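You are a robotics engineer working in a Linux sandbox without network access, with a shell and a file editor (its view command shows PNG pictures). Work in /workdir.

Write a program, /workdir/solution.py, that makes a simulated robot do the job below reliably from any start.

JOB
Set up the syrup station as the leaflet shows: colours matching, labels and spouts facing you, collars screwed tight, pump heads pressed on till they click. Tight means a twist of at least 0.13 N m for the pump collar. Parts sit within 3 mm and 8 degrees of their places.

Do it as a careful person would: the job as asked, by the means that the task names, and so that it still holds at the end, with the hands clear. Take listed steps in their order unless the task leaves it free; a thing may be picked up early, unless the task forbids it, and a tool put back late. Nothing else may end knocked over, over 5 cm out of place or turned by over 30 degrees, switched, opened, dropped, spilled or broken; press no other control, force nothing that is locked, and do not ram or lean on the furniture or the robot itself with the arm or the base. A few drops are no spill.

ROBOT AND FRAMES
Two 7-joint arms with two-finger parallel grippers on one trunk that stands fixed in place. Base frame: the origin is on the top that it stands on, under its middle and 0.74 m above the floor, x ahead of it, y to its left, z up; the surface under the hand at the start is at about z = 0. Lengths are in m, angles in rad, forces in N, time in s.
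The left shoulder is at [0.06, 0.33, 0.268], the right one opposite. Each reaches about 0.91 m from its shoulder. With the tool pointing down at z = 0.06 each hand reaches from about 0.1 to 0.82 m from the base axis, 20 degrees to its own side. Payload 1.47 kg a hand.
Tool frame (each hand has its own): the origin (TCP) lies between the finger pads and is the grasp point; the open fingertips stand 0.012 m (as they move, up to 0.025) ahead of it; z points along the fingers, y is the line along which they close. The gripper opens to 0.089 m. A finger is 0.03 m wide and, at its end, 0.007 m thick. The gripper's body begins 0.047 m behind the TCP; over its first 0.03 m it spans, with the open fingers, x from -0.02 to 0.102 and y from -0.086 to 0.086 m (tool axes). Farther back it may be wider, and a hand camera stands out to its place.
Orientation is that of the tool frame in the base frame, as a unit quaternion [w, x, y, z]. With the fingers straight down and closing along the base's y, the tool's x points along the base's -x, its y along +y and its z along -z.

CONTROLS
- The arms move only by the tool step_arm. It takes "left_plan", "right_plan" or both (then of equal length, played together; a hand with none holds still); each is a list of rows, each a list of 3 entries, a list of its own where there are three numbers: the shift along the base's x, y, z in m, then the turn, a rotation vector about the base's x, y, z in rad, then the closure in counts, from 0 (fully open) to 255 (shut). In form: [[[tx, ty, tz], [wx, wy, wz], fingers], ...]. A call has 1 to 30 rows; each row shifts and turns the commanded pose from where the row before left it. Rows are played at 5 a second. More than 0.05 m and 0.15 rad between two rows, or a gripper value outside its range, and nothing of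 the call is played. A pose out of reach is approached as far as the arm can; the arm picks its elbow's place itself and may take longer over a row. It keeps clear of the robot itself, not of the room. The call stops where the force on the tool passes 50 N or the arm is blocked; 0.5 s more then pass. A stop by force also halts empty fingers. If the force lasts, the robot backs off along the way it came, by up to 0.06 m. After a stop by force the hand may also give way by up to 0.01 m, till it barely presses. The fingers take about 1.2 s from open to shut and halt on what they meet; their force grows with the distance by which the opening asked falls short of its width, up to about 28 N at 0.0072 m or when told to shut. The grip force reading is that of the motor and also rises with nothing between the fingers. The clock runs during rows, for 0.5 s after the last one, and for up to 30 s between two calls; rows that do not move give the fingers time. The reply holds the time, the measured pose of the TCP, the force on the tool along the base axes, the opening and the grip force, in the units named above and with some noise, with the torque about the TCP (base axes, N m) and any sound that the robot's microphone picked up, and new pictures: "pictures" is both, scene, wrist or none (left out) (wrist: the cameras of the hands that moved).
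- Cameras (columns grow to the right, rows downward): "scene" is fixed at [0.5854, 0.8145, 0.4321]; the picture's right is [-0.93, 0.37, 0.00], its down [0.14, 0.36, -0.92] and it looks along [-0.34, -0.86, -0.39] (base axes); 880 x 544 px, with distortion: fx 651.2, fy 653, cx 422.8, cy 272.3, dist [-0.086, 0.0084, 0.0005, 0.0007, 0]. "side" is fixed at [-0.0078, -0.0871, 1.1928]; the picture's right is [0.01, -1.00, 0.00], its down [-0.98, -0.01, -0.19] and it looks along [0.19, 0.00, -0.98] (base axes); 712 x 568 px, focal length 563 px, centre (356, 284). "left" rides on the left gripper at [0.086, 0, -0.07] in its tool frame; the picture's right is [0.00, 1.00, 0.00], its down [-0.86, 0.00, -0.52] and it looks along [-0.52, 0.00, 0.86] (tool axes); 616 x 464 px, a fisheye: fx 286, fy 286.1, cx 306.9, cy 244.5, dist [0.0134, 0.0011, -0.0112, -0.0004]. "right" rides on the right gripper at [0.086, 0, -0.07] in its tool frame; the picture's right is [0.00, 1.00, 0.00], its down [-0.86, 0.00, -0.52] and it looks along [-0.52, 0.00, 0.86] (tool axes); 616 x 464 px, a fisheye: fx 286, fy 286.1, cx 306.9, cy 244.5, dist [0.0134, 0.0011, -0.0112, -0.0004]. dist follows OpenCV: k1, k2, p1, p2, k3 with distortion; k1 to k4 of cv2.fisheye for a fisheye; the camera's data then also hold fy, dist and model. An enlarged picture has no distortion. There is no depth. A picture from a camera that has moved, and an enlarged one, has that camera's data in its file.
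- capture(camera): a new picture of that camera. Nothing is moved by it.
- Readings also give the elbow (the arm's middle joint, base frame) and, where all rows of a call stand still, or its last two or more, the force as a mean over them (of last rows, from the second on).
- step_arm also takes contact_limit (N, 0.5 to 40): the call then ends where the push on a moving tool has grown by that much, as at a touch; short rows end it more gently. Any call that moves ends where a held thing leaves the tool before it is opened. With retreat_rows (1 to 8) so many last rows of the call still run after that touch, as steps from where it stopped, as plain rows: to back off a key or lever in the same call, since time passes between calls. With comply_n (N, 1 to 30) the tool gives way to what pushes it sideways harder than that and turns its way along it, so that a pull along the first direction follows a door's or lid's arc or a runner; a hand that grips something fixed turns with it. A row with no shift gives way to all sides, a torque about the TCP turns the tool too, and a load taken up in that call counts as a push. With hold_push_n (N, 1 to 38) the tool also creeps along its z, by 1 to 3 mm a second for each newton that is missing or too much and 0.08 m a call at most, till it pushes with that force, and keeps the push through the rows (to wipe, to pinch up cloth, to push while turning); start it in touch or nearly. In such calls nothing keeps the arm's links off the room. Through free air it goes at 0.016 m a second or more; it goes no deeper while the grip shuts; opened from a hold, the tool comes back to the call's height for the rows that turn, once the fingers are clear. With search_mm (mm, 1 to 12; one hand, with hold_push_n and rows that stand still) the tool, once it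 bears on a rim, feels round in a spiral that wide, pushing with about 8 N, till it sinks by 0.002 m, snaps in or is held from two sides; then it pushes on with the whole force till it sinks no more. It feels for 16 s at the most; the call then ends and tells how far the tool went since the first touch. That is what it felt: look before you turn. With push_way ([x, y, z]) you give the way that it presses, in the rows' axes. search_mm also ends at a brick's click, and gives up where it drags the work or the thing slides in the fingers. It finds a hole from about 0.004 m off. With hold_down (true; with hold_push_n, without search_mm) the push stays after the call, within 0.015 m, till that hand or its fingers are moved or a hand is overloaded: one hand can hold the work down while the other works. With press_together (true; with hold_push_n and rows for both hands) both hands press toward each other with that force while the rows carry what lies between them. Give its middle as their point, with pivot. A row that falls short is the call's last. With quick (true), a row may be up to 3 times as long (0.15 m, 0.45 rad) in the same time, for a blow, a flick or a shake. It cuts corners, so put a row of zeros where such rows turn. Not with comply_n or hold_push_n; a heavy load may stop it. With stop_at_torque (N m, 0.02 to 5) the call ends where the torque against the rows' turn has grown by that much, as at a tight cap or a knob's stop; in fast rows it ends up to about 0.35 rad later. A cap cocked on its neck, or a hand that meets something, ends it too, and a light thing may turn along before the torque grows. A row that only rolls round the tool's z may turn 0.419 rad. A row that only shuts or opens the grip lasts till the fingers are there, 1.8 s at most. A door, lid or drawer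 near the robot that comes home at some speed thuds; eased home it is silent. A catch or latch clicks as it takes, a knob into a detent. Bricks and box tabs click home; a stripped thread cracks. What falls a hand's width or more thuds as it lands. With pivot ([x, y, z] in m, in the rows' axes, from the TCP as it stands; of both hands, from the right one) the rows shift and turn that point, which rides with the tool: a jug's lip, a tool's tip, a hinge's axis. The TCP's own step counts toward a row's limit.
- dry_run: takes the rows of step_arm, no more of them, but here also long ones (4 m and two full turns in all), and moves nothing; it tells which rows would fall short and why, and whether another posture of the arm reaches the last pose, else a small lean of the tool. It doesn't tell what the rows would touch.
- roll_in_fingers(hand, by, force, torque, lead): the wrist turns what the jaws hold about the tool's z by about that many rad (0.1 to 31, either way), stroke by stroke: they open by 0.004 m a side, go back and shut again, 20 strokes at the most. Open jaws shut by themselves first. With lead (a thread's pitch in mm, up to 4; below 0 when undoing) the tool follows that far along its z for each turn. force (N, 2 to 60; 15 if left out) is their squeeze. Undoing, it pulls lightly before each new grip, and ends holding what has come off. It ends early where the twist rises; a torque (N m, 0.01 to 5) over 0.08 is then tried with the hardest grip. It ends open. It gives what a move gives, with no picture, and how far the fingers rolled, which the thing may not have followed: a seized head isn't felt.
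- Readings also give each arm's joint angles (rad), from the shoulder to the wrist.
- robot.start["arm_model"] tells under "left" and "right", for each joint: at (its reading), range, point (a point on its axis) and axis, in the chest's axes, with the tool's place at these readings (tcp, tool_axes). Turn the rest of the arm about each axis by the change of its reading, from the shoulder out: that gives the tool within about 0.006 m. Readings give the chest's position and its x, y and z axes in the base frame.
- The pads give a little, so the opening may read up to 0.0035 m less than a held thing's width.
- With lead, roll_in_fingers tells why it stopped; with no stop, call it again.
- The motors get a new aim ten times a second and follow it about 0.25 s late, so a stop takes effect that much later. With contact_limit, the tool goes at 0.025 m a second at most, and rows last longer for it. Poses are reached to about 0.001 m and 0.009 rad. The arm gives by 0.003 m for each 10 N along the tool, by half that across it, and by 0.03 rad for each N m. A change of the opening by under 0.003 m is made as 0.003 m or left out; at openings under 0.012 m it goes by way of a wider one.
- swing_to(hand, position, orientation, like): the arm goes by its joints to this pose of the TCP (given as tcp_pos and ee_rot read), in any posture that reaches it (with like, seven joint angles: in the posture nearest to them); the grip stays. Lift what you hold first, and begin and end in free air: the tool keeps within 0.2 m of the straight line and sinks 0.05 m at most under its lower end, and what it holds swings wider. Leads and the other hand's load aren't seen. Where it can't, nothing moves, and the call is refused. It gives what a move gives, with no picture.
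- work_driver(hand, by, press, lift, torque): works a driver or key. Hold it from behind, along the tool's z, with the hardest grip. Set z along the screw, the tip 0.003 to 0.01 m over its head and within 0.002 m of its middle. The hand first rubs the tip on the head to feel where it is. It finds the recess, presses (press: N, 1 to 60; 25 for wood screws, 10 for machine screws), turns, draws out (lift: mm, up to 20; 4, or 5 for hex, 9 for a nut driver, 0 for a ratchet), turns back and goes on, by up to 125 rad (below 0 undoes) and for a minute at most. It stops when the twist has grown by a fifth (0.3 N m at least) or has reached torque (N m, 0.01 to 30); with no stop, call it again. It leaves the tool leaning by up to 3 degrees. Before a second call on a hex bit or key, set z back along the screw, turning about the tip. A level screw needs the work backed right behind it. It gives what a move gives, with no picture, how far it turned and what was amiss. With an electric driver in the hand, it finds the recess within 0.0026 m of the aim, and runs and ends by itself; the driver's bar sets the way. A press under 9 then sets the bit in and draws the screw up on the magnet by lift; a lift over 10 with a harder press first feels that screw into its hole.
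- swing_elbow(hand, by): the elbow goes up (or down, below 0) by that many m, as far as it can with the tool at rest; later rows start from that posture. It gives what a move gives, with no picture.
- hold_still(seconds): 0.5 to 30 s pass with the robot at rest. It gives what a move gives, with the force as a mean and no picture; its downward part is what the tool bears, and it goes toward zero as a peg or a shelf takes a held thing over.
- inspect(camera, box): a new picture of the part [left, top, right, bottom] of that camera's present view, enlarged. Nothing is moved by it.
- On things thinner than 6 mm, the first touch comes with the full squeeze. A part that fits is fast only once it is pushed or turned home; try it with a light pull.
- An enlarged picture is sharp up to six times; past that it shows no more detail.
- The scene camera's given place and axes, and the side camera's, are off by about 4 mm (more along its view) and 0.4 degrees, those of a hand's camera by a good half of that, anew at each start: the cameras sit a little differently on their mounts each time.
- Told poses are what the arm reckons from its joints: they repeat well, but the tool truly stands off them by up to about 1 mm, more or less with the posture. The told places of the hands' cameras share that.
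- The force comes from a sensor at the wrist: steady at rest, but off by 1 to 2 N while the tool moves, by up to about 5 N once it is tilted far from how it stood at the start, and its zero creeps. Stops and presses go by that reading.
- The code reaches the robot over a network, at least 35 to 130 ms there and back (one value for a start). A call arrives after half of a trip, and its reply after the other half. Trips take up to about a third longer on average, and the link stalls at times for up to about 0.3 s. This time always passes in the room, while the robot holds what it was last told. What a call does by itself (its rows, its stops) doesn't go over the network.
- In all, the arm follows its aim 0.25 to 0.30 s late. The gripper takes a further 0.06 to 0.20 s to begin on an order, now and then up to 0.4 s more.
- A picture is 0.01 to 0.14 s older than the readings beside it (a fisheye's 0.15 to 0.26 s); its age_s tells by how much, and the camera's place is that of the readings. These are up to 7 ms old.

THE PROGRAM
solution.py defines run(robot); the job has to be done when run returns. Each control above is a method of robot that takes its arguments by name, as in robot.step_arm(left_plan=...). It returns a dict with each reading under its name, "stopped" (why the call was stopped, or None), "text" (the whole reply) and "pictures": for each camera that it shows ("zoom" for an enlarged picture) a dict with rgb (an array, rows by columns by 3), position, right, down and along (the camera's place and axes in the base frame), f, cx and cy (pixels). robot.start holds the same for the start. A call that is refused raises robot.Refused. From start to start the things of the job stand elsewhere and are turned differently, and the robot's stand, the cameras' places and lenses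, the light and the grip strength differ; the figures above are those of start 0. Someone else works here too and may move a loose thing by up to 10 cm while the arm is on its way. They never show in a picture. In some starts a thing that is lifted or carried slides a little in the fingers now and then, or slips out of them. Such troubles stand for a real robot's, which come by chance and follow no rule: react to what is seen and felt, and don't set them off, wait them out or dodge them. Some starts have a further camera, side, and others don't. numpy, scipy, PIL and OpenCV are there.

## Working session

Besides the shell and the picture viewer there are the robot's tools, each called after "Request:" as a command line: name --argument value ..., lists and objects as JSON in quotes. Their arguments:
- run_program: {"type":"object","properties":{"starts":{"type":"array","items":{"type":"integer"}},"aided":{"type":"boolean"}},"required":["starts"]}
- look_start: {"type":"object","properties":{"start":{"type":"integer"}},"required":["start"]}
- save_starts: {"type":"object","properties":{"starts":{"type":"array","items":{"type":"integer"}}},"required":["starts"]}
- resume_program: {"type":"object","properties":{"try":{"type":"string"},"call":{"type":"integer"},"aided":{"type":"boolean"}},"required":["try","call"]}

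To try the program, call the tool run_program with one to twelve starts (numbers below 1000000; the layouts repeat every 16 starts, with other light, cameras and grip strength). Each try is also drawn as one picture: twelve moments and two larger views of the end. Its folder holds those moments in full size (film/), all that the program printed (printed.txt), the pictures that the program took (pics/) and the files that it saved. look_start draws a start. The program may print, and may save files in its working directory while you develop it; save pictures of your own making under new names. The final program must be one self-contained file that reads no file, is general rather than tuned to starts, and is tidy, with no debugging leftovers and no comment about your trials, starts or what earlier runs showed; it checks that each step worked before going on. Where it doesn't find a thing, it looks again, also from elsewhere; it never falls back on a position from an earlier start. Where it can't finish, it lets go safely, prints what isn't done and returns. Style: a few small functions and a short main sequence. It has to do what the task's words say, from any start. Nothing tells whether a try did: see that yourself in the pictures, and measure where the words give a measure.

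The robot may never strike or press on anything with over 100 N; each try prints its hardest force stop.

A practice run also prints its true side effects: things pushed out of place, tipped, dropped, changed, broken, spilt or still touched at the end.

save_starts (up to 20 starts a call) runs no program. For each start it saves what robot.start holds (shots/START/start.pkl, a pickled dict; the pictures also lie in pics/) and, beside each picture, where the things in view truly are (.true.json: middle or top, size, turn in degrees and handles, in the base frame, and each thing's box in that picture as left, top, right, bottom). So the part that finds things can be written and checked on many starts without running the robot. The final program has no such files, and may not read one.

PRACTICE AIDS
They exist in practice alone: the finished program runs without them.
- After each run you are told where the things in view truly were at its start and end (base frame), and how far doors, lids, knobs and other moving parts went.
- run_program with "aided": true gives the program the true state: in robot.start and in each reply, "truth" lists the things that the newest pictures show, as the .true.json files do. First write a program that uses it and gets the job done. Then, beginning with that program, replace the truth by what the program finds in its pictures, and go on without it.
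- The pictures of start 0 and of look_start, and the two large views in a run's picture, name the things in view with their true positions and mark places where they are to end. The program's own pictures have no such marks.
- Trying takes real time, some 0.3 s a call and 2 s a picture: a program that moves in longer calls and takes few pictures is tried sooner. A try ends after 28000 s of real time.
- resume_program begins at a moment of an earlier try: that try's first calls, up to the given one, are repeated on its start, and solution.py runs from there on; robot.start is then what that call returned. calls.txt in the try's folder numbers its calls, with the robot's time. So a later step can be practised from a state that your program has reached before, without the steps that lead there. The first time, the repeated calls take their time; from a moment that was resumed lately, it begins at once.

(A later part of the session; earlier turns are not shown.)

```bash
cd /workdir
mkdir -p src; cat > src/1_geometry.py <<'E'
"""Sets up the syrup station: pan, grate, bottles, pumps, collars and heads, in the leaflet's order.

Poses are 4 x 4 matrices in the base frame. A part's own frame has its origin under its middle and,
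once it is in its place, the rack's axes: x to the back, y to the left, z up.
"""
from itertools import product

import cv2
import numpy as np
from scipy.ndimage import maximum_filter
from scipy.optimize import least_squares
from scipy.spatial import ConvexHull
from scipy.spatial.transform import Rotation


class Failed(Exception):
    """A step did not work."""


# ---------------------------------------------------------------- geometry

def pose(x=0.0, y=0.0, z=0.0, yaw=0.0, pitch=0.0, roll=0.0):
    T = np.eye(4)
    T[:3, :3] = Rotation.from_euler("ZYX", [yaw, pitch, roll]).as_matrix()
    T[:3, 3] = x, y, z
    return T


def nudge(step):
    """The pose that shifts by step[:3] and turns by the rotation vector step[3:]."""
    T = np.eye(4)
    T[:3, :3] = Rotation.from_rotvec(step[3:]).as_matrix()
    T[:3, 3] = step[:3]
    return T


def downward(x, y, z, yaw, pitch=0.0):
    """A tool pose with the fingers down and the camera looking along yaw; pitch tips the fingers that way."""
    return pose(x, y, z, yaw, np.pi - pitch)


def raised(T, height):
    return pose(z=height) @ T


def heading(T):
    return np.arctan2(T[1, 0], T[0, 0])


def apply(T, points):
    return points @ np.swapaxes(T[..., :3, :3], -1, -2) + T[..., None, :3, 3]


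inverse = np.linalg.inv
norm = np.linalg.norm


class Solid:
    """A box between two corners (mm), with its upright edges rounded off."""

    def __init__(self, low, high, radius=0, at=np.eye(4)):
        self.low, self.high, self.radius = np.array(low, float), np.array(high, float), radius
        self.at = at
        self.half = (self.high - self.low) / 2000
        self.frame = at @ np.block([[np.eye(3), (self.low + self.high)[:, None] / 2000], [0, 0, 0, 1]])

    def moved(self, T):
        return Solid(self.low, self.high, self.radius, T @ self.at)

    def local(self, points):
        return (points - self.frame[:3, 3]) @ self.frame[:3, :3]

    def distance(self, points):
        radius = self.radius / 1000
        x, y, z = np.moveaxis(np.abs(self.local(points)) - self.half + [radius, radius, 0], -1, 0)
        side = np.hypot(np.maximum(x, 0), np.maximum(y, 0)) + np.minimum(np.maximum(x, y), 0) - radius
        return np.hypot(np.maximum(side, 0), np.maximum(z, 0)) + np.minimum(np.maximum(side, z), 0)

    def hides(self, points, eye):
        """Which of the points lie in or behind it, seen from the eye."""
        start = self.local(eye)
        ray = self.local(points) - start + 1e-12
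        a, b = (-self.half - start) / ray, (self.half - start) / ray
        enter, leave = np.minimum(a, b).max(-1), np.maximum(a, b).min(-1)
        return (enter < leave) & (enter < 1) & (leave > 0)

    def skin(self, spacing=0.025):
        """Points spread over its surface."""
        axes = [np.linspace(-h, h, int(np.ceil(2 * h / spacing)) + 1) for h in self.half]
        grid = np.array(list(product(*axes)))
        grid = grid[np.isclose(np.abs(grid), self.half).any(1)]
        core = np.clip(grid[:, :2], self.radius / 1000 - self.half[:2], self.half[:2] - self.radius / 1000)
        bulge = grid[:, :2] - core
        grid[:, :2] = core + bulge * np.minimum(1, self.radius / 1000 / (norm(bulge, axis=1, keepdims=True) + 1e-12))
        return apply(self.frame, grid)


def cylinder(radius, bottom, top, at=np.eye(4)):
    return Solid((-radius, -radius, bottom), (radius, radius, top), radius, at)


def gap(points, solids, limit=0.1):
    """The distance from each point to the nearest solid, up to the limit."""
    nearest = np.full(points.shape[:-1], limit)
    flat = points.reshape(-1, 3)
    low, high = flat.min(0, initial=9), flat.max(0, initial=-9)
    for solid in solids:
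        centre = solid.frame[:3, 3]
        if norm(centre - np.clip(centre, low, high)) < norm(solid.half) + limit:
            nearest = np.minimum(nearest, solid.distance(points))
    return nearest
E
cat > src/2_arm.py <<'E'


# ---------------------------------------------------------------- arms

OPEN = 0.0888
SHOULDERS = {"left": np.array([0.06, 0.33]), "right": np.array([0.06, -0.33])}
MAST = [cylinder(48, 0, 90), Solid((-90, -28, 88), (78, 28, 115)), cylinder(20, 0, 900, pose(z=0.1, pitch=-0.25))]
COLUMNS = [cylinder(radius, 0, top, pose(*at)) for at in SHOULDERS.values() for radius, top in ((64, 9), (50, 330))]
PLUGS = [Solid((-95, -30, 0), (-40, 30, 60), 10, pose(*at)) for at in SHOULDERS.values()]


def fingertip(width):
    """How far the fingertips stand ahead of the TCP at this opening."""
    return np.interp(width, [0, 0.028, 0.052, 0.07, OPEN], [0.025, 0.0245, 0.022, 0.018, 0.012])


def hand_solids(width):
    """The gripper in the tool frame: four finger pieces, then linkage, body and camera."""
    w, tip = width * 500, fingertip(width) * 1000
    fingers = [Solid((-15, min(s * w, s * (w + thick)), tip - back), (15, max(s * w, s * (w + thick)), tip - front))
               for s in (-1, 1) for thick, back, front in ((7, 12.5, 0), (12.5, 52, 12.5))]
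    links = [Solid((-12, min(s * w, s * (w + 28)), tip - 68), (12, max(s * w, s * (w + 28)), tip - 52)) for s in (-1, 1)]
    return fingers + links + [Solid((-8, -55 - 0.7 * w, tip - 100), (8, 55 + 0.7 * w, tip - 68)),
                              Solid((-29, -52, -150), (29, 52, -47), 15), Solid((-60, -20, -135), (-29, 20, -88)),
                              Solid((29, -6, -140), (72, 6, -100)), Solid((72, -17, -107), (110, 17, -58))]


def hand_skin(width):
    return np.vstack([solid.skin() for solid in hand_solids(width)])


class Arm:
    """One arm: its kinematics and its moves."""

    GIRTH = np.array([0.07] * 4 + [0.055] * 6 + [0.045] * 3)

    def __init__(self, robot, side):
        self.robot, self.side = robot, side
        model = {key: np.array(value) for key, value in robot.start["arm_model"][side].items()}
        self.zero, self.limits, self.axes = model["at"], model["range"], model["axis"]
        self.points = model["point"] + robot.start["chest position"]
        self.home = np.eye(4)
        self.home[:3] = np.c_[model["tool_axes"].T, model["tcp"] + robot.start["chest position"]]
        self.twists = np.zeros((7, 4, 4))
        self.twists[:, :3, :3] = np.cross(np.eye(3), self.axes[:, None])
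        self.twists[:, :3, 3] = np.cross(self.points, self.axes)
        self.closure, self.load = 0, None
        self.mount = np.eye(4)
        self.read(robot.start)
        self.aim = self.tool

    def forward(self, joints):
        """Tool poses, joint places and joint axes for rows of joint angles."""
        T, places, axes = np.tile(np.eye(4), (len(joints), 1, 1)), [], []
        for twist, point, axis, angle in zip(self.twists, self.points, self.axes, (joints - self.zero).T):
            places.append(T[:, :3, :3] @ point + T[:, :3, 3])
            axes.append(T[:, :3, :3] @ axis)
            angle = angle[:, None, None]
            T = T @ (np.eye(4) + np.sin(angle) * twist + (1 - np.cos(angle)) * (twist @ twist))
        return T @ self.home, np.stack(places, 1), np.stack(axes, 1)

    def posture(self, tools, swivel):
        """Rough joint angles for these tool poses, with the elbow up and swung aside by the swivel."""
        joints = np.tile([0, 0, swivel, 1.9, 0, 1.2, 0], (len(tools), 1))
        x, y = (tools[:, :2, 3] - SHOULDERS[self.side]).T
        joints[:, 0] = np.arctan2(y, x) * np.sign(self.axes[0, 2]) - swivel
        turn = inverse(self.forward(joints)[0]) @ tools
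        roll = np.arctan2(turn[:, 1, 0] - turn[:, 0, 1], turn[:, 0, 0] + turn[:, 1, 1])
        joints[:, 6] = roll * np.sign(self.axes[6] @ self.home[:3, 2])
        return joints

    def solve(self, tools, joints):
        """Joint angles for tool poses, near the given ones, and how far they keep from their ends (-1: out of reach)."""
        joints = joints.copy()
        for _ in range(20):
            T, places, axes = self.forward(joints)
            error = np.c_[tools[:, :3, 3] - T[:, :3, 3], 0.15 * np.cross(T[:, :3, :3], tools[:, :3, :3], axis=1).sum(2)]
            J = np.concatenate([np.cross(axes, T[:, None, :3, 3] - places), 0.3 * axes], 2)
            J[:, 2] = 0
            step = (J @ np.linalg.solve(J.swapaxes(1, 2) @ J + 1e-4 * np.eye(6), error[..., None]))[..., 0]
            joints += step / np.maximum(1, np.abs(step).max(1, keepdims=True) / 0.4)
        joints[:, 6] = (joints[:, 6] + np.pi) % (2 * np.pi) - np.pi
        slack = np.minimum(joints - self.limits[:, 0], self.limits[:, 1] - joints)
        slack[:, 3] = np.minimum(slack[:, 3], joints[:, 3] - 0.55)  # the elbow is straight a little below this
        return joints, np.where(norm(error, axis=1) < 3e-4, slack.min(1), -1)

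    def spine(self, joints):
        """Points along the upper arm, forearm and wrist; GIRTH holds the arm's radius at each."""
        T, places, _ = self.forward(joints)
        shoulder, elbow, wrist, bend = (places[:, k, None] for k in (1, 3, 5, 6))
        flange = apply(T, np.array([[0, 0, -0.17]]))
        return np.concatenate([shoulder + np.linspace(0.25, 1, 4)[:, None] * (elbow - shoulder),
                               elbow + np.linspace(1 / 6, 1, 6)[:, None] * (wrist - elbow),
                               flange + np.linspace(0, 1, 3)[:, None] * (bend - flange + 0.06 * -T[:, None, :3, 2])], 1)

    def read(self, reply):
        self.tool = np.eye(4)
        self.tool[:3, :3] = Rotation.from_quat(np.roll(reply[f"{self.side}_ee_rot"], -1)).as_matrix()
        self.tool[:3, 3] = reply[f"{self.side}_tcp_pos"]
        self.joints = np.array(reply[f"{self.side}_joint angles"])
        self.width = reply[f"{self.side}_gripper_width"]
        self.force = np.array(reply[f"{self.side}_contact_force"])
        self.torque = np.array(reply[f"{self.side}_torque"])
        return reply

    def rows_to(self, target, step, turn=0.12):
        shift = target[:3, 3] - self.aim[:3, 3]
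        spin = Rotation.from_matrix(target[:3, :3] @ self.aim[:3, :3].T).as_rotvec()
        count = max(1, int(np.ceil(max(norm(shift) / step, norm(spin) / turn))))
        return [[(shift / count).tolist(), (spin / count).tolist(), self.closure]] * count

    def play(self, rows, **options):
        return self.read(self.robot.step_arm(**{f"{self.side}_plan": rows}, **options))

    def move(self, target, step=0.03, **options):
        """Goes straight to the pose, step metres a row. Tells whether it got there."""
        rows = self.rows_to(target, step)
        for first in range(0, len(rows), 30):
            reply = self.play(rows[first:first + 30], **options)
            if reply["stopped"] or "out of reach" in reply["text"]:
                self.aim = self.tool
                return False
        self.aim = target
        return True

    def swing(self, joints):
        target = self.forward(joints[None])[0][0]
        reply = self.read(self.robot.swing_to(
            hand=self.side, position=target[:3, 3].tolist(), like=joints.tolist(),
            orientation=np.roll(Rotation.from_matrix(target[:3, :3]).as_quat(), 1).tolist()))
        self.aim = self.tool if reply["stopped"] else target
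        return not reply["stopped"]

    def jaws(self, width):
        self.closure = int(np.clip(round(255 * (1 - width / OPEN)), 0, 255))
        self.play([[[0, 0, 0], [0, 0, 0], self.closure]])

    def settle(self):
        self.read(self.robot.hold_still(seconds=0.5))
E
cat > dev/t_swing.py <<'E'
import pickle,time
def run(robot):
    A=Arm(robot,'left')
    def to(T,sw=0.):
        q,s=A.solve(T[None],A.posture(T[None],sw));q0=A.joints;t=robot.hold_still(seconds=0.5)['time']
        try: ok=A.swing(q[0])
        except robot.Refused as e: print('refused',e);return
        r=robot.hold_still(seconds=0.5)
        print('from',q0,'to',q[0].round(3),s,'t',t,r['time']-0.5,'err',(A.tool-T)[:3,3],A.joints)
    to(downward(0.3,0.05,0.3,0.5))
    to(downward(0.2,0.75,0.3,0.5),0.5)
    pickle.dump(robot.start,open('start.pkl','wb'))
E
cat src/1*.py src/2*.py dev/t_swing.py > solution.py
```

```text
(no output)
```

Request:
run_program --starts '[13]'

```text
start 13: the program ran to its end; ended at 6 s after 5 calls; force stops 0; side effects: none; picture: runs/012_start13/film.png
truly, at the start (base frame, m): drip pan middle [0.2, 0.566, 0.008], turned -88.0 degrees; drip grate middle [0.277, 0.57, 0.01], turned -90.0 degrees; small grenadine bottle middle [0.353, 0.476, 0.061], turned -86.0 degrees; syrup pump middle [0.335, 0.031, 0.076], turned -98.0 degrees; small mint bottle middle [0.446, 0.394, 0.061], turned 180.0 degrees; syrup pump middle [0.325, -0.043, 0.076], turned -98.0 degrees; small lemon bottle middle [0.479, 0.605, 0.061], turned 24.0 degrees; syrup pump middle [0.314, -0.118, 0.076], turned -98.0 degrees; pump collar middle [0.093, 0.418, 0.009], turned -151.0 degrees; pump head middle [0.292, -0.245, 0.014], turned -91.0 degrees;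 pump collar middle [0.183, 0.167, 0.009], turned 18.0 degrees; pump head middle [0.082, 0.244, 0.014], turned -103.0 degrees; pump collar middle [0.076, 0.069, 0.009], turned -23.0 degrees; pump head middle [0.039, 0.139, 0.014], turned -89.0 degrees; pump stand middle [0.26, -0.034, 0.05], turned -98.0 degrees; syrup rack middle [0.312, 0.25, 0.021], turned -90.0 degrees
truly, at the end (base frame, m): drip pan middle [0.2, 0.566, 0.008], turned -88.0 degrees; drip grate middle [0.277, 0.57, 0.01], turned -90.0 degrees; small grenadine bottle middle [0.353, 0.476, 0.061], turned -86.0 degrees; syrup pump middle [0.335, 0.031, 0.076], turned -98.0 degrees; small mint bottle middle [0.446, 0.394, 0.061], turned 180.0 degrees; syrup pump middle [0.325, -0.043, 0.076], turned -98.0 degrees; small lemon bottle middle [0.479, 0.605, 0.061], turned 24.0 degrees; syrup pump middle [0.314, -0.118, 0.076], turned -98.0 degrees; pump collar middle [0.093, 0.418, 0.009], turned -151.0 degrees; pump head middle [0.292, -0.245, 0.014], turned -91.0 degrees; pump collar middle [0.183, 0.167, 0.009], turned 18.0 degrees; pump head middle [0.082, 0.244, 0.014], turned -103.0 degrees; pump collar middle [0.076, 0.069, 0.009], turned -23.0 degrees; pump head middle [0.039, 0.139, 0.014], turned -89.0 degrees; pump stand middle [0.26, -0.034, 0.05], turned -98.0 degrees; syrup rack middle [0.312, 0.25, 0.021], turned -90.0 degrees
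refused it found no way there; nothing moved
from [-0.585 -0.532  0.269  2.157  0.133  1.503  2.782] to [-1.784 -0.141  0.5    1.968  0.07   1.298  2.335] [0.71935536] t 2.3 5.1 err [-4.e-04  2.e-04  1.e-04] [-1.71  -0.136  0.433  1.967  0.056  1.299  2.34 ]
```

```bash
cd /workdir && ls -la . src dev runs
```

```text
.:
total 52
drwxr-xr-x  8 agent agent  4096 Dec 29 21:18 .
drwxr-xr-x 22 root  root   4096 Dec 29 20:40 ..
drwxr-xr-x  2 agent agent  4096 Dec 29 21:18 dev
drwxr-xr-x  2 agent agent  4096 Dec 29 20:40 pics
drwxr-xr-x 14 agent agent  4096 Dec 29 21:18 runs
drwxr-xr-x 18 agent agent  4096 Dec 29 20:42 shots
-rw-r--r--  1 agent agent 12059 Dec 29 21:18 solution.py
drwxr-xr-x  2 agent agent  4096 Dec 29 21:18 src
drwxr-xr-x  3 agent agent  4096 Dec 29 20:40 start0

dev:
total 19192
drwxr-xr-x 2 agent agent    4096 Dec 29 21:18 .
drwxr-xr-x 8 agent agent    4096 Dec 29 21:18 ..
-rw-r--r-- 1 agent agent     322 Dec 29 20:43 common.py
-rw-r--r-- 1 agent agent    2253 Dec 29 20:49 fitrack.py
-rw-r--r-- 1 agent agent    1043 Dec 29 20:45 lib0.py
-rw-r--r-- 1 agent agent    4631 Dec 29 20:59 lib1.py
-rw-r--r-- 1 agent agent 4313816 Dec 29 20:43 m0.png
-rw-r--r-- 1 agent agent 4388263 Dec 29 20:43 m1.png
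-rw-r--r-- 1 agent agent 4404819 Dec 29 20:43 m2.png
-rw-r--r-- 1 agent agent 4282326 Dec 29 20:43 m3.png
-rw-r--r-- 1 agent agent    1583 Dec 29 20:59 model14.py
-rw-r--r-- 1 agent agent 2209936 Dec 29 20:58 t.png
-rw-r--r-- 1 agent agent     538 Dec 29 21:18 t_swing.py
-rw-r--r-- 1 agent agent    1761 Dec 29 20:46 viz.py

runs:
total 56
drwxr-xr-x 14 agent agent 4096 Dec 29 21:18 .
drwxr-xr-x  8 agent agent 4096 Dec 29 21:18 ..
drwxr-xr-x  3 agent agent 4096 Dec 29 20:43 002_start1
drwxr-xr-x  4 agent agent 4096 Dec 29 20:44 003_start0
drwxr-xr-x  4 agent agent 4096 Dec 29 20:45 004_start0
drwxr-xr-x  4 agent agent 4096 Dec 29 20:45 004_start4
drwxr-xr-x  4 agent agent 4096 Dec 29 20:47 005_start0
drwxr-xr-x  4 agent agent 4096 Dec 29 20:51 006_start14
drwxr-xr-x  4 agent agent 4096 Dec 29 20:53 007_start14
drwxr-xr-x  4 agent agent 4096 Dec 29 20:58 008_start14
drwxr-xr-x  4 agent agent 4096 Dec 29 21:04 009_start14
drwxr-xr-x  4 agent agent 4096 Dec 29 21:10 010_start14
drwxr-xr-x  4 agent agent 4096 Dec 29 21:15 011_start14
drwxr-xr-x  4 agent agent 4096 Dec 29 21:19 012_start13

src:
total 20
drwxr-xr-x 2 agent agent 4096 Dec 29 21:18 .
drwxr-xr-x 8 agent agent 4096 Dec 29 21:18 ..
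-rw-r--r-- 1 agent agent 4090 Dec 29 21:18 1_geometry.py
-rw-r--r-- 1 agent agent 7431 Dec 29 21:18 2_arm.py
```

```bash
cd /workdir && cat src/1_geometry.py src/2_arm.py dev/t_swing.py
```

```text
"""Sets up the syrup station: pan, grate, bottles, pumps, collars and heads, in the leaflet's order.

Poses are 4 x 4 matrices in the base frame. A part's own frame has its origin under its middle and,
once it is in its place, the rack's axes: x to the back, y to the left, z up.
"""
from itertools import product

import cv2
import numpy as np
from scipy.ndimage import maximum_filter
from scipy.optimize import least_squares
from scipy.spatial import ConvexHull
from scipy.spatial.transform import Rotation


class Failed(Exception):
    """A step did not work."""


# ---------------------------------------------------------------- geometry

def pose(x=0.0, y=0.0, z=0.0, yaw=0.0, pitch=0.0, roll=0.0):
    T = np.eye(4)
    T[:3, :3] = Rotation.from_euler("ZYX", [yaw, pitch, roll]).as_matrix()
    T[:3, 3] = x, y, z
    return T


def nudge(step):
    """The pose that shifts by step[:3] and turns by the rotation vector step[3:]."""
    T = np.eye(4)
    T[:3, :3] = Rotation.from_rotvec(step[3:]).as_matrix()
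    T[:3, 3] = step[:3]
    return T


def downward(x, y, z, yaw, pitch=0.0):
    """A tool pose with the fingers down and the camera looking along yaw; pitch tips the fingers that way."""
    return pose(x, y, z, yaw, np.pi - pitch)


def raised(T, height):
    return pose(z=height) @ T


def heading(T):
    return np.arctan2(T[1, 0], T[0, 0])


def apply(T, points):
    return points @ np.swapaxes(T[..., :3, :3], -1, -2) + T[..., None, :3, 3]


inverse = np.linalg.inv
norm = np.linalg.norm


class Solid:
    """A box between two corners (mm), with its upright edges rounded off."""

    def __init__(self, low, high, radius=0, at=np.eye(4)):
        self.low, self.high, self.radius = np.array(low, float), np.array(high, float), radius
        self.at = at
        self.half = (self.high - self.low) / 2000
        self.frame = at @ np.block([[np.eye(3), (self.low + self.high)[:, None] / 2000], [0, 0, 0, 1]])

    def moved(self, T):
        return Solid(self.low, self.high, self.radius, T @ self.at)

    def local(self, points):
        return (points - self.frame[:3, 3]) @ self.frame[:3, :3]

    def distance(self, points):
        radius = self.radius / 1000
        x, y, z = np.moveaxis(np.abs(self.local(points)) - self.half + [radius, radius, 0], -1, 0)
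        side = np.hypot(np.maximum(x, 0), np.maximum(y, 0)) + np.minimum(np.maximum(x, y), 0) - radius
        return np.hypot(np.maximum(side, 0), np.maximum(z, 0)) + np.minimum(np.maximum(side, z), 0)

    def hides(self, points, eye):
        """Which of the points lie in or behind it, seen from the eye."""
        start = self.local(eye)
        ray = self.local(points) - start + 1e-12
        a, b = (-self.half - start) / ray, (self.half - start) / ray
        enter, leave = np.minimum(a, b).max(-1), np.maximum(a, b).min(-1)
        return (enter < leave) & (enter < 1) & (leave > 0)

    def skin(self, spacing=0.025):
        """Points spread over its surface."""
        axes = [np.linspace(-h, h, int(np.ceil(2 * h / spacing)) + 1) for h in self.half]
        grid = np.array(list(product(*axes)))
        grid = grid[np.isclose(np.abs(grid), self.half).any(1)]
        core = np.clip(grid[:, :2], self.radius / 1000 - self.half[:2], self.half[:2] - self.radius / 1000)
        bulge = grid[:, :2] - core
        grid[:, :2] = core + bulge * np.minimum(1, self.radius / 1000 / (norm(bulge, axis=1, keepdims=True) + 1e-12))
        return apply(self.frame, grid)


def cylinder(radius, bottom, top, at=np.eye(4)):
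    return Solid((-radius, -radius, bottom), (radius, radius, top), radius, at)


def gap(points, solids, limit=0.1):
    """The distance from each point to the nearest solid, up to the limit."""
    nearest = np.full(points.shape[:-1], limit)
    flat = points.reshape(-1, 3)
    low, high = flat.min(0, initial=9), flat.max(0, initial=-9)
    for solid in solids:
        centre = solid.frame[:3, 3]
        if norm(centre - np.clip(centre, low, high)) < norm(solid.half) + limit:
            nearest = np.minimum(nearest, solid.distance(points))
    return nearest


# ---------------------------------------------------------------- arms

OPEN = 0.0888
SHOULDERS = {"left": np.array([0.06, 0.33]), "right": np.array([0.06, -0.33])}
MAST = [cylinder(48, 0, 90), Solid((-90, -28, 88), (78, 28, 115)), cylinder(20, 0, 900, pose(z=0.1, pitch=-0.25))]
COLUMNS = [cylinder(radius, 0, top, pose(*at)) for at in SHOULDERS.values() for radius, top in ((64, 9), (50, 330))]
PLUGS = [Solid((-95, -30, 0), (-40, 30, 60), 10, pose(*at)) for at in SHOULDERS.values()]


def fingertip(width):
    """How far the fingertips stand ahead of the TCP at this opening."""
    return np.interp(width, [0, 0.028, 0.052, 0.07, OPEN], [0.025, 0.0245, 0.022, 0.018, 0.012])


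def hand_solids(width):
    """The gripper in the tool frame: four finger pieces, then linkage, body and camera."""
    w, tip = width * 500, fingertip(width) * 1000
    fingers = [Solid((-15, min(s * w, s * (w + thick)), tip - back), (15, max(s * w, s * (w + thick)), tip - front))
               for s in (-1, 1) for thick, back, front in ((7, 12.5, 0), (12.5, 52, 12.5))]
    links = [Solid((-12, min(s * w, s * (w + 28)), tip - 68), (12, max(s * w, s * (w + 28)), tip - 52)) for s in (-1, 1)]
    return fingers + links + [Solid((-8, -55 - 0.7 * w, tip - 100), (8, 55 + 0.7 * w, tip - 68)),
                              Solid((-29, -52, -150), (29, 52, -47), 15), Solid((-60, -20, -135), (-29, 20, -88)),
                              Solid((29, -6, -140), (72, 6, -100)), Solid((72, -17, -107), (110, 17, -58))]


def hand_skin(width):
    return np.vstack([solid.skin() for solid in hand_solids(width)])


class Arm:
    """One arm: its kinematics and its moves."""

    GIRTH = np.array([0.07] * 4 + [0.055] * 6 + [0.045] * 3)

    def __init__(self, robot, side):
        self.robot, self.side = robot, side
        model = {key: np.array(value) for key, value in robot.start["arm_model"][side].items()}
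        self.zero, self.limits, self.axes = model["at"], model["range"], model["axis"]
        self.points = model["point"] + robot.start["chest position"]
        self.home = np.eye(4)
        self.home[:3] = np.c_[model["tool_axes"].T, model["tcp"] + robot.start["chest position"]]
        self.twists = np.zeros((7, 4, 4))
        self.twists[:, :3, :3] = np.cross(np.eye(3), self.axes[:, None])
        self.twists[:, :3, 3] = np.cross(self.points, self.axes)
        self.closure, self.load = 0, None
        self.mount = np.eye(4)
        self.read(robot.start)
        self.aim = self.tool

    def forward(self, joints):
        """Tool poses, joint places and joint axes for rows of joint angles."""
        T, places, axes = np.tile(np.eye(4), (len(joints), 1, 1)), [], []
        for twist, point, axis, angle in zip(self.twists, self.points, self.axes, (joints - self.zero).T):
            places.append(T[:, :3, :3] @ point + T[:, :3, 3])
            axes.append(T[:, :3, :3] @ axis)
            angle = angle[:, None, None]
            T = T @ (np.eye(4) + np.sin(angle) * twist + (1 - np.cos(angle)) * (twist @ twist))
        return T @ self.home, np.stack(places, 1), np.stack(axes, 1)

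    def posture(self, tools, swivel):
        """Rough joint angles for these tool poses, with the elbow up and swung aside by the swivel."""
        joints = np.tile([0, 0, swivel, 1.9, 0, 1.2, 0], (len(tools), 1))
        x, y = (tools[:, :2, 3] - SHOULDERS[self.side]).T
        joints[:, 0] = np.arctan2(y, x) * np.sign(self.axes[0, 2]) - swivel
        turn = inverse(self.forward(joints)[0]) @ tools
        roll = np.arctan2(turn[:, 1, 0] - turn[:, 0, 1], turn[:, 0, 0] + turn[:, 1, 1])
        joints[:, 6] = roll * np.sign(self.axes[6] @ self.home[:3, 2])
        return joints

    def solve(self, tools, joints):
        """Joint angles for tool poses, near the given ones, and how far they keep from their ends (-1: out of reach)."""
        joints = joints.copy()
        for _ in range(20):
            T, places, axes = self.forward(joints)
            error = np.c_[tools[:, :3, 3] - T[:, :3, 3], 0.15 * np.cross(T[:, :3, :3], tools[:, :3, :3], axis=1).sum(2)]
            J = np.concatenate([np.cross(axes, T[:, None, :3, 3] - places), 0.3 * axes], 2)
            J[:, 2] = 0
            step = (J @ np.linalg.solve(J.swapaxes(1, 2) @ J + 1e-4 * np.eye(6), error[..., None]))[..., 0]
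            joints += step / np.maximum(1, np.abs(step).max(1, keepdims=True) / 0.4)
        joints[:, 6] = (joints[:, 6] + np.pi) % (2 * np.pi) - np.pi
        slack = np.minimum(joints - self.limits[:, 0], self.limits[:, 1] - joints)
        slack[:, 3] = np.minimum(slack[:, 3], joints[:, 3] - 0.55)  # the elbow is straight a little below this
        return joints, np.where(norm(error, axis=1) < 3e-4, slack.min(1), -1)

    def spine(self, joints):
        """Points along the upper arm, forearm and wrist; GIRTH holds the arm's radius at each."""
        T, places, _ = self.forward(joints)
        shoulder, elbow, wrist, bend = (places[:, k, None] for k in (1, 3, 5, 6))
        flange = apply(T, np.array([[0, 0, -0.17]]))
        return np.concatenate([shoulder + np.linspace(0.25, 1, 4)[:, None] * (elbow - shoulder),
                               elbow + np.linspace(1 / 6, 1, 6)[:, None] * (wrist - elbow),
                               flange + np.linspace(0, 1, 3)[:, None] * (bend - flange + 0.06 * -T[:, None, :3, 2])], 1)

    def read(self, reply):
        self.tool = np.eye(4)
        self.tool[:3, :3] = Rotation.from_quat(np.roll(reply[f"{self.side}_ee_rot"], -1)).as_matrix()
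        self.tool[:3, 3] = reply[f"{self.side}_tcp_pos"]
        self.joints = np.array(reply[f"{self.side}_joint angles"])
        self.width = reply[f"{self.side}_gripper_width"]
        self.force = np.array(reply[f"{self.side}_contact_force"])
        self.torque = np.array(reply[f"{self.side}_torque"])
        return reply

    def rows_to(self, target, step, turn=0.12):
        shift = target[:3, 3] - self.aim[:3, 3]
        spin = Rotation.from_matrix(target[:3, :3] @ self.aim[:3, :3].T).as_rotvec()
        count = max(1, int(np.ceil(max(norm(shift) / step, norm(spin) / turn))))
        return [[(shift / count).tolist(), (spin / count).tolist(), self.closure]] * count

    def play(self, rows, **options):
        return self.read(self.robot.step_arm(**{f"{self.side}_plan": rows}, **options))

    def move(self, target, step=0.03, **options):
        """Goes straight to the pose, step metres a row. Tells whether it got there."""
        rows = self.rows_to(target, step)
        for first in range(0, len(rows), 30):
            reply = self.play(rows[first:first + 30], **options)
            if reply["stopped"] or "out of reach" in reply["text"]:
                self.aim = self.tool
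                return False
        self.aim = target
        return True

    def swing(self, joints):
        target = self.forward(joints[None])[0][0]
        reply = self.read(self.robot.swing_to(
            hand=self.side, position=target[:3, 3].tolist(), like=joints.tolist(),
            orientation=np.roll(Rotation.from_matrix(target[:3, :3]).as_quat(), 1).tolist()))
        self.aim = self.tool if reply["stopped"] else target
        return not reply["stopped"]

    def jaws(self, width):
        self.closure = int(np.clip(round(255 * (1 - width / OPEN)), 0, 255))
        self.play([[[0, 0, 0], [0, 0, 0], self.closure]])

    def settle(self):
        self.read(self.robot.hold_still(seconds=0.5))
import pickle,time
def run(robot):
    A=Arm(robot,'left')
    def to(T,sw=0.):
        q,s=A.solve(T[None],A.posture(T[None],sw));q0=A.joints;t=robot.hold_still(seconds=0.5)['time']
        try: ok=A.swing(q[0])
        except robot.Refused as e: print('refused',e);return
        r=robot.hold_still(seconds=0.5)
        print('from',q0,'to',q[0].round(3),s,'t',t,r['time']-0.5,'err',(A.tool-T)[:3,3],A.joints)
    to(downward(0.3,0.05,0.3,0.5))
    to(downward(0.2,0.75,0.3,0.5),0.5)
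    pickle.dump(robot.start,open('start.pkl','wb'))
```

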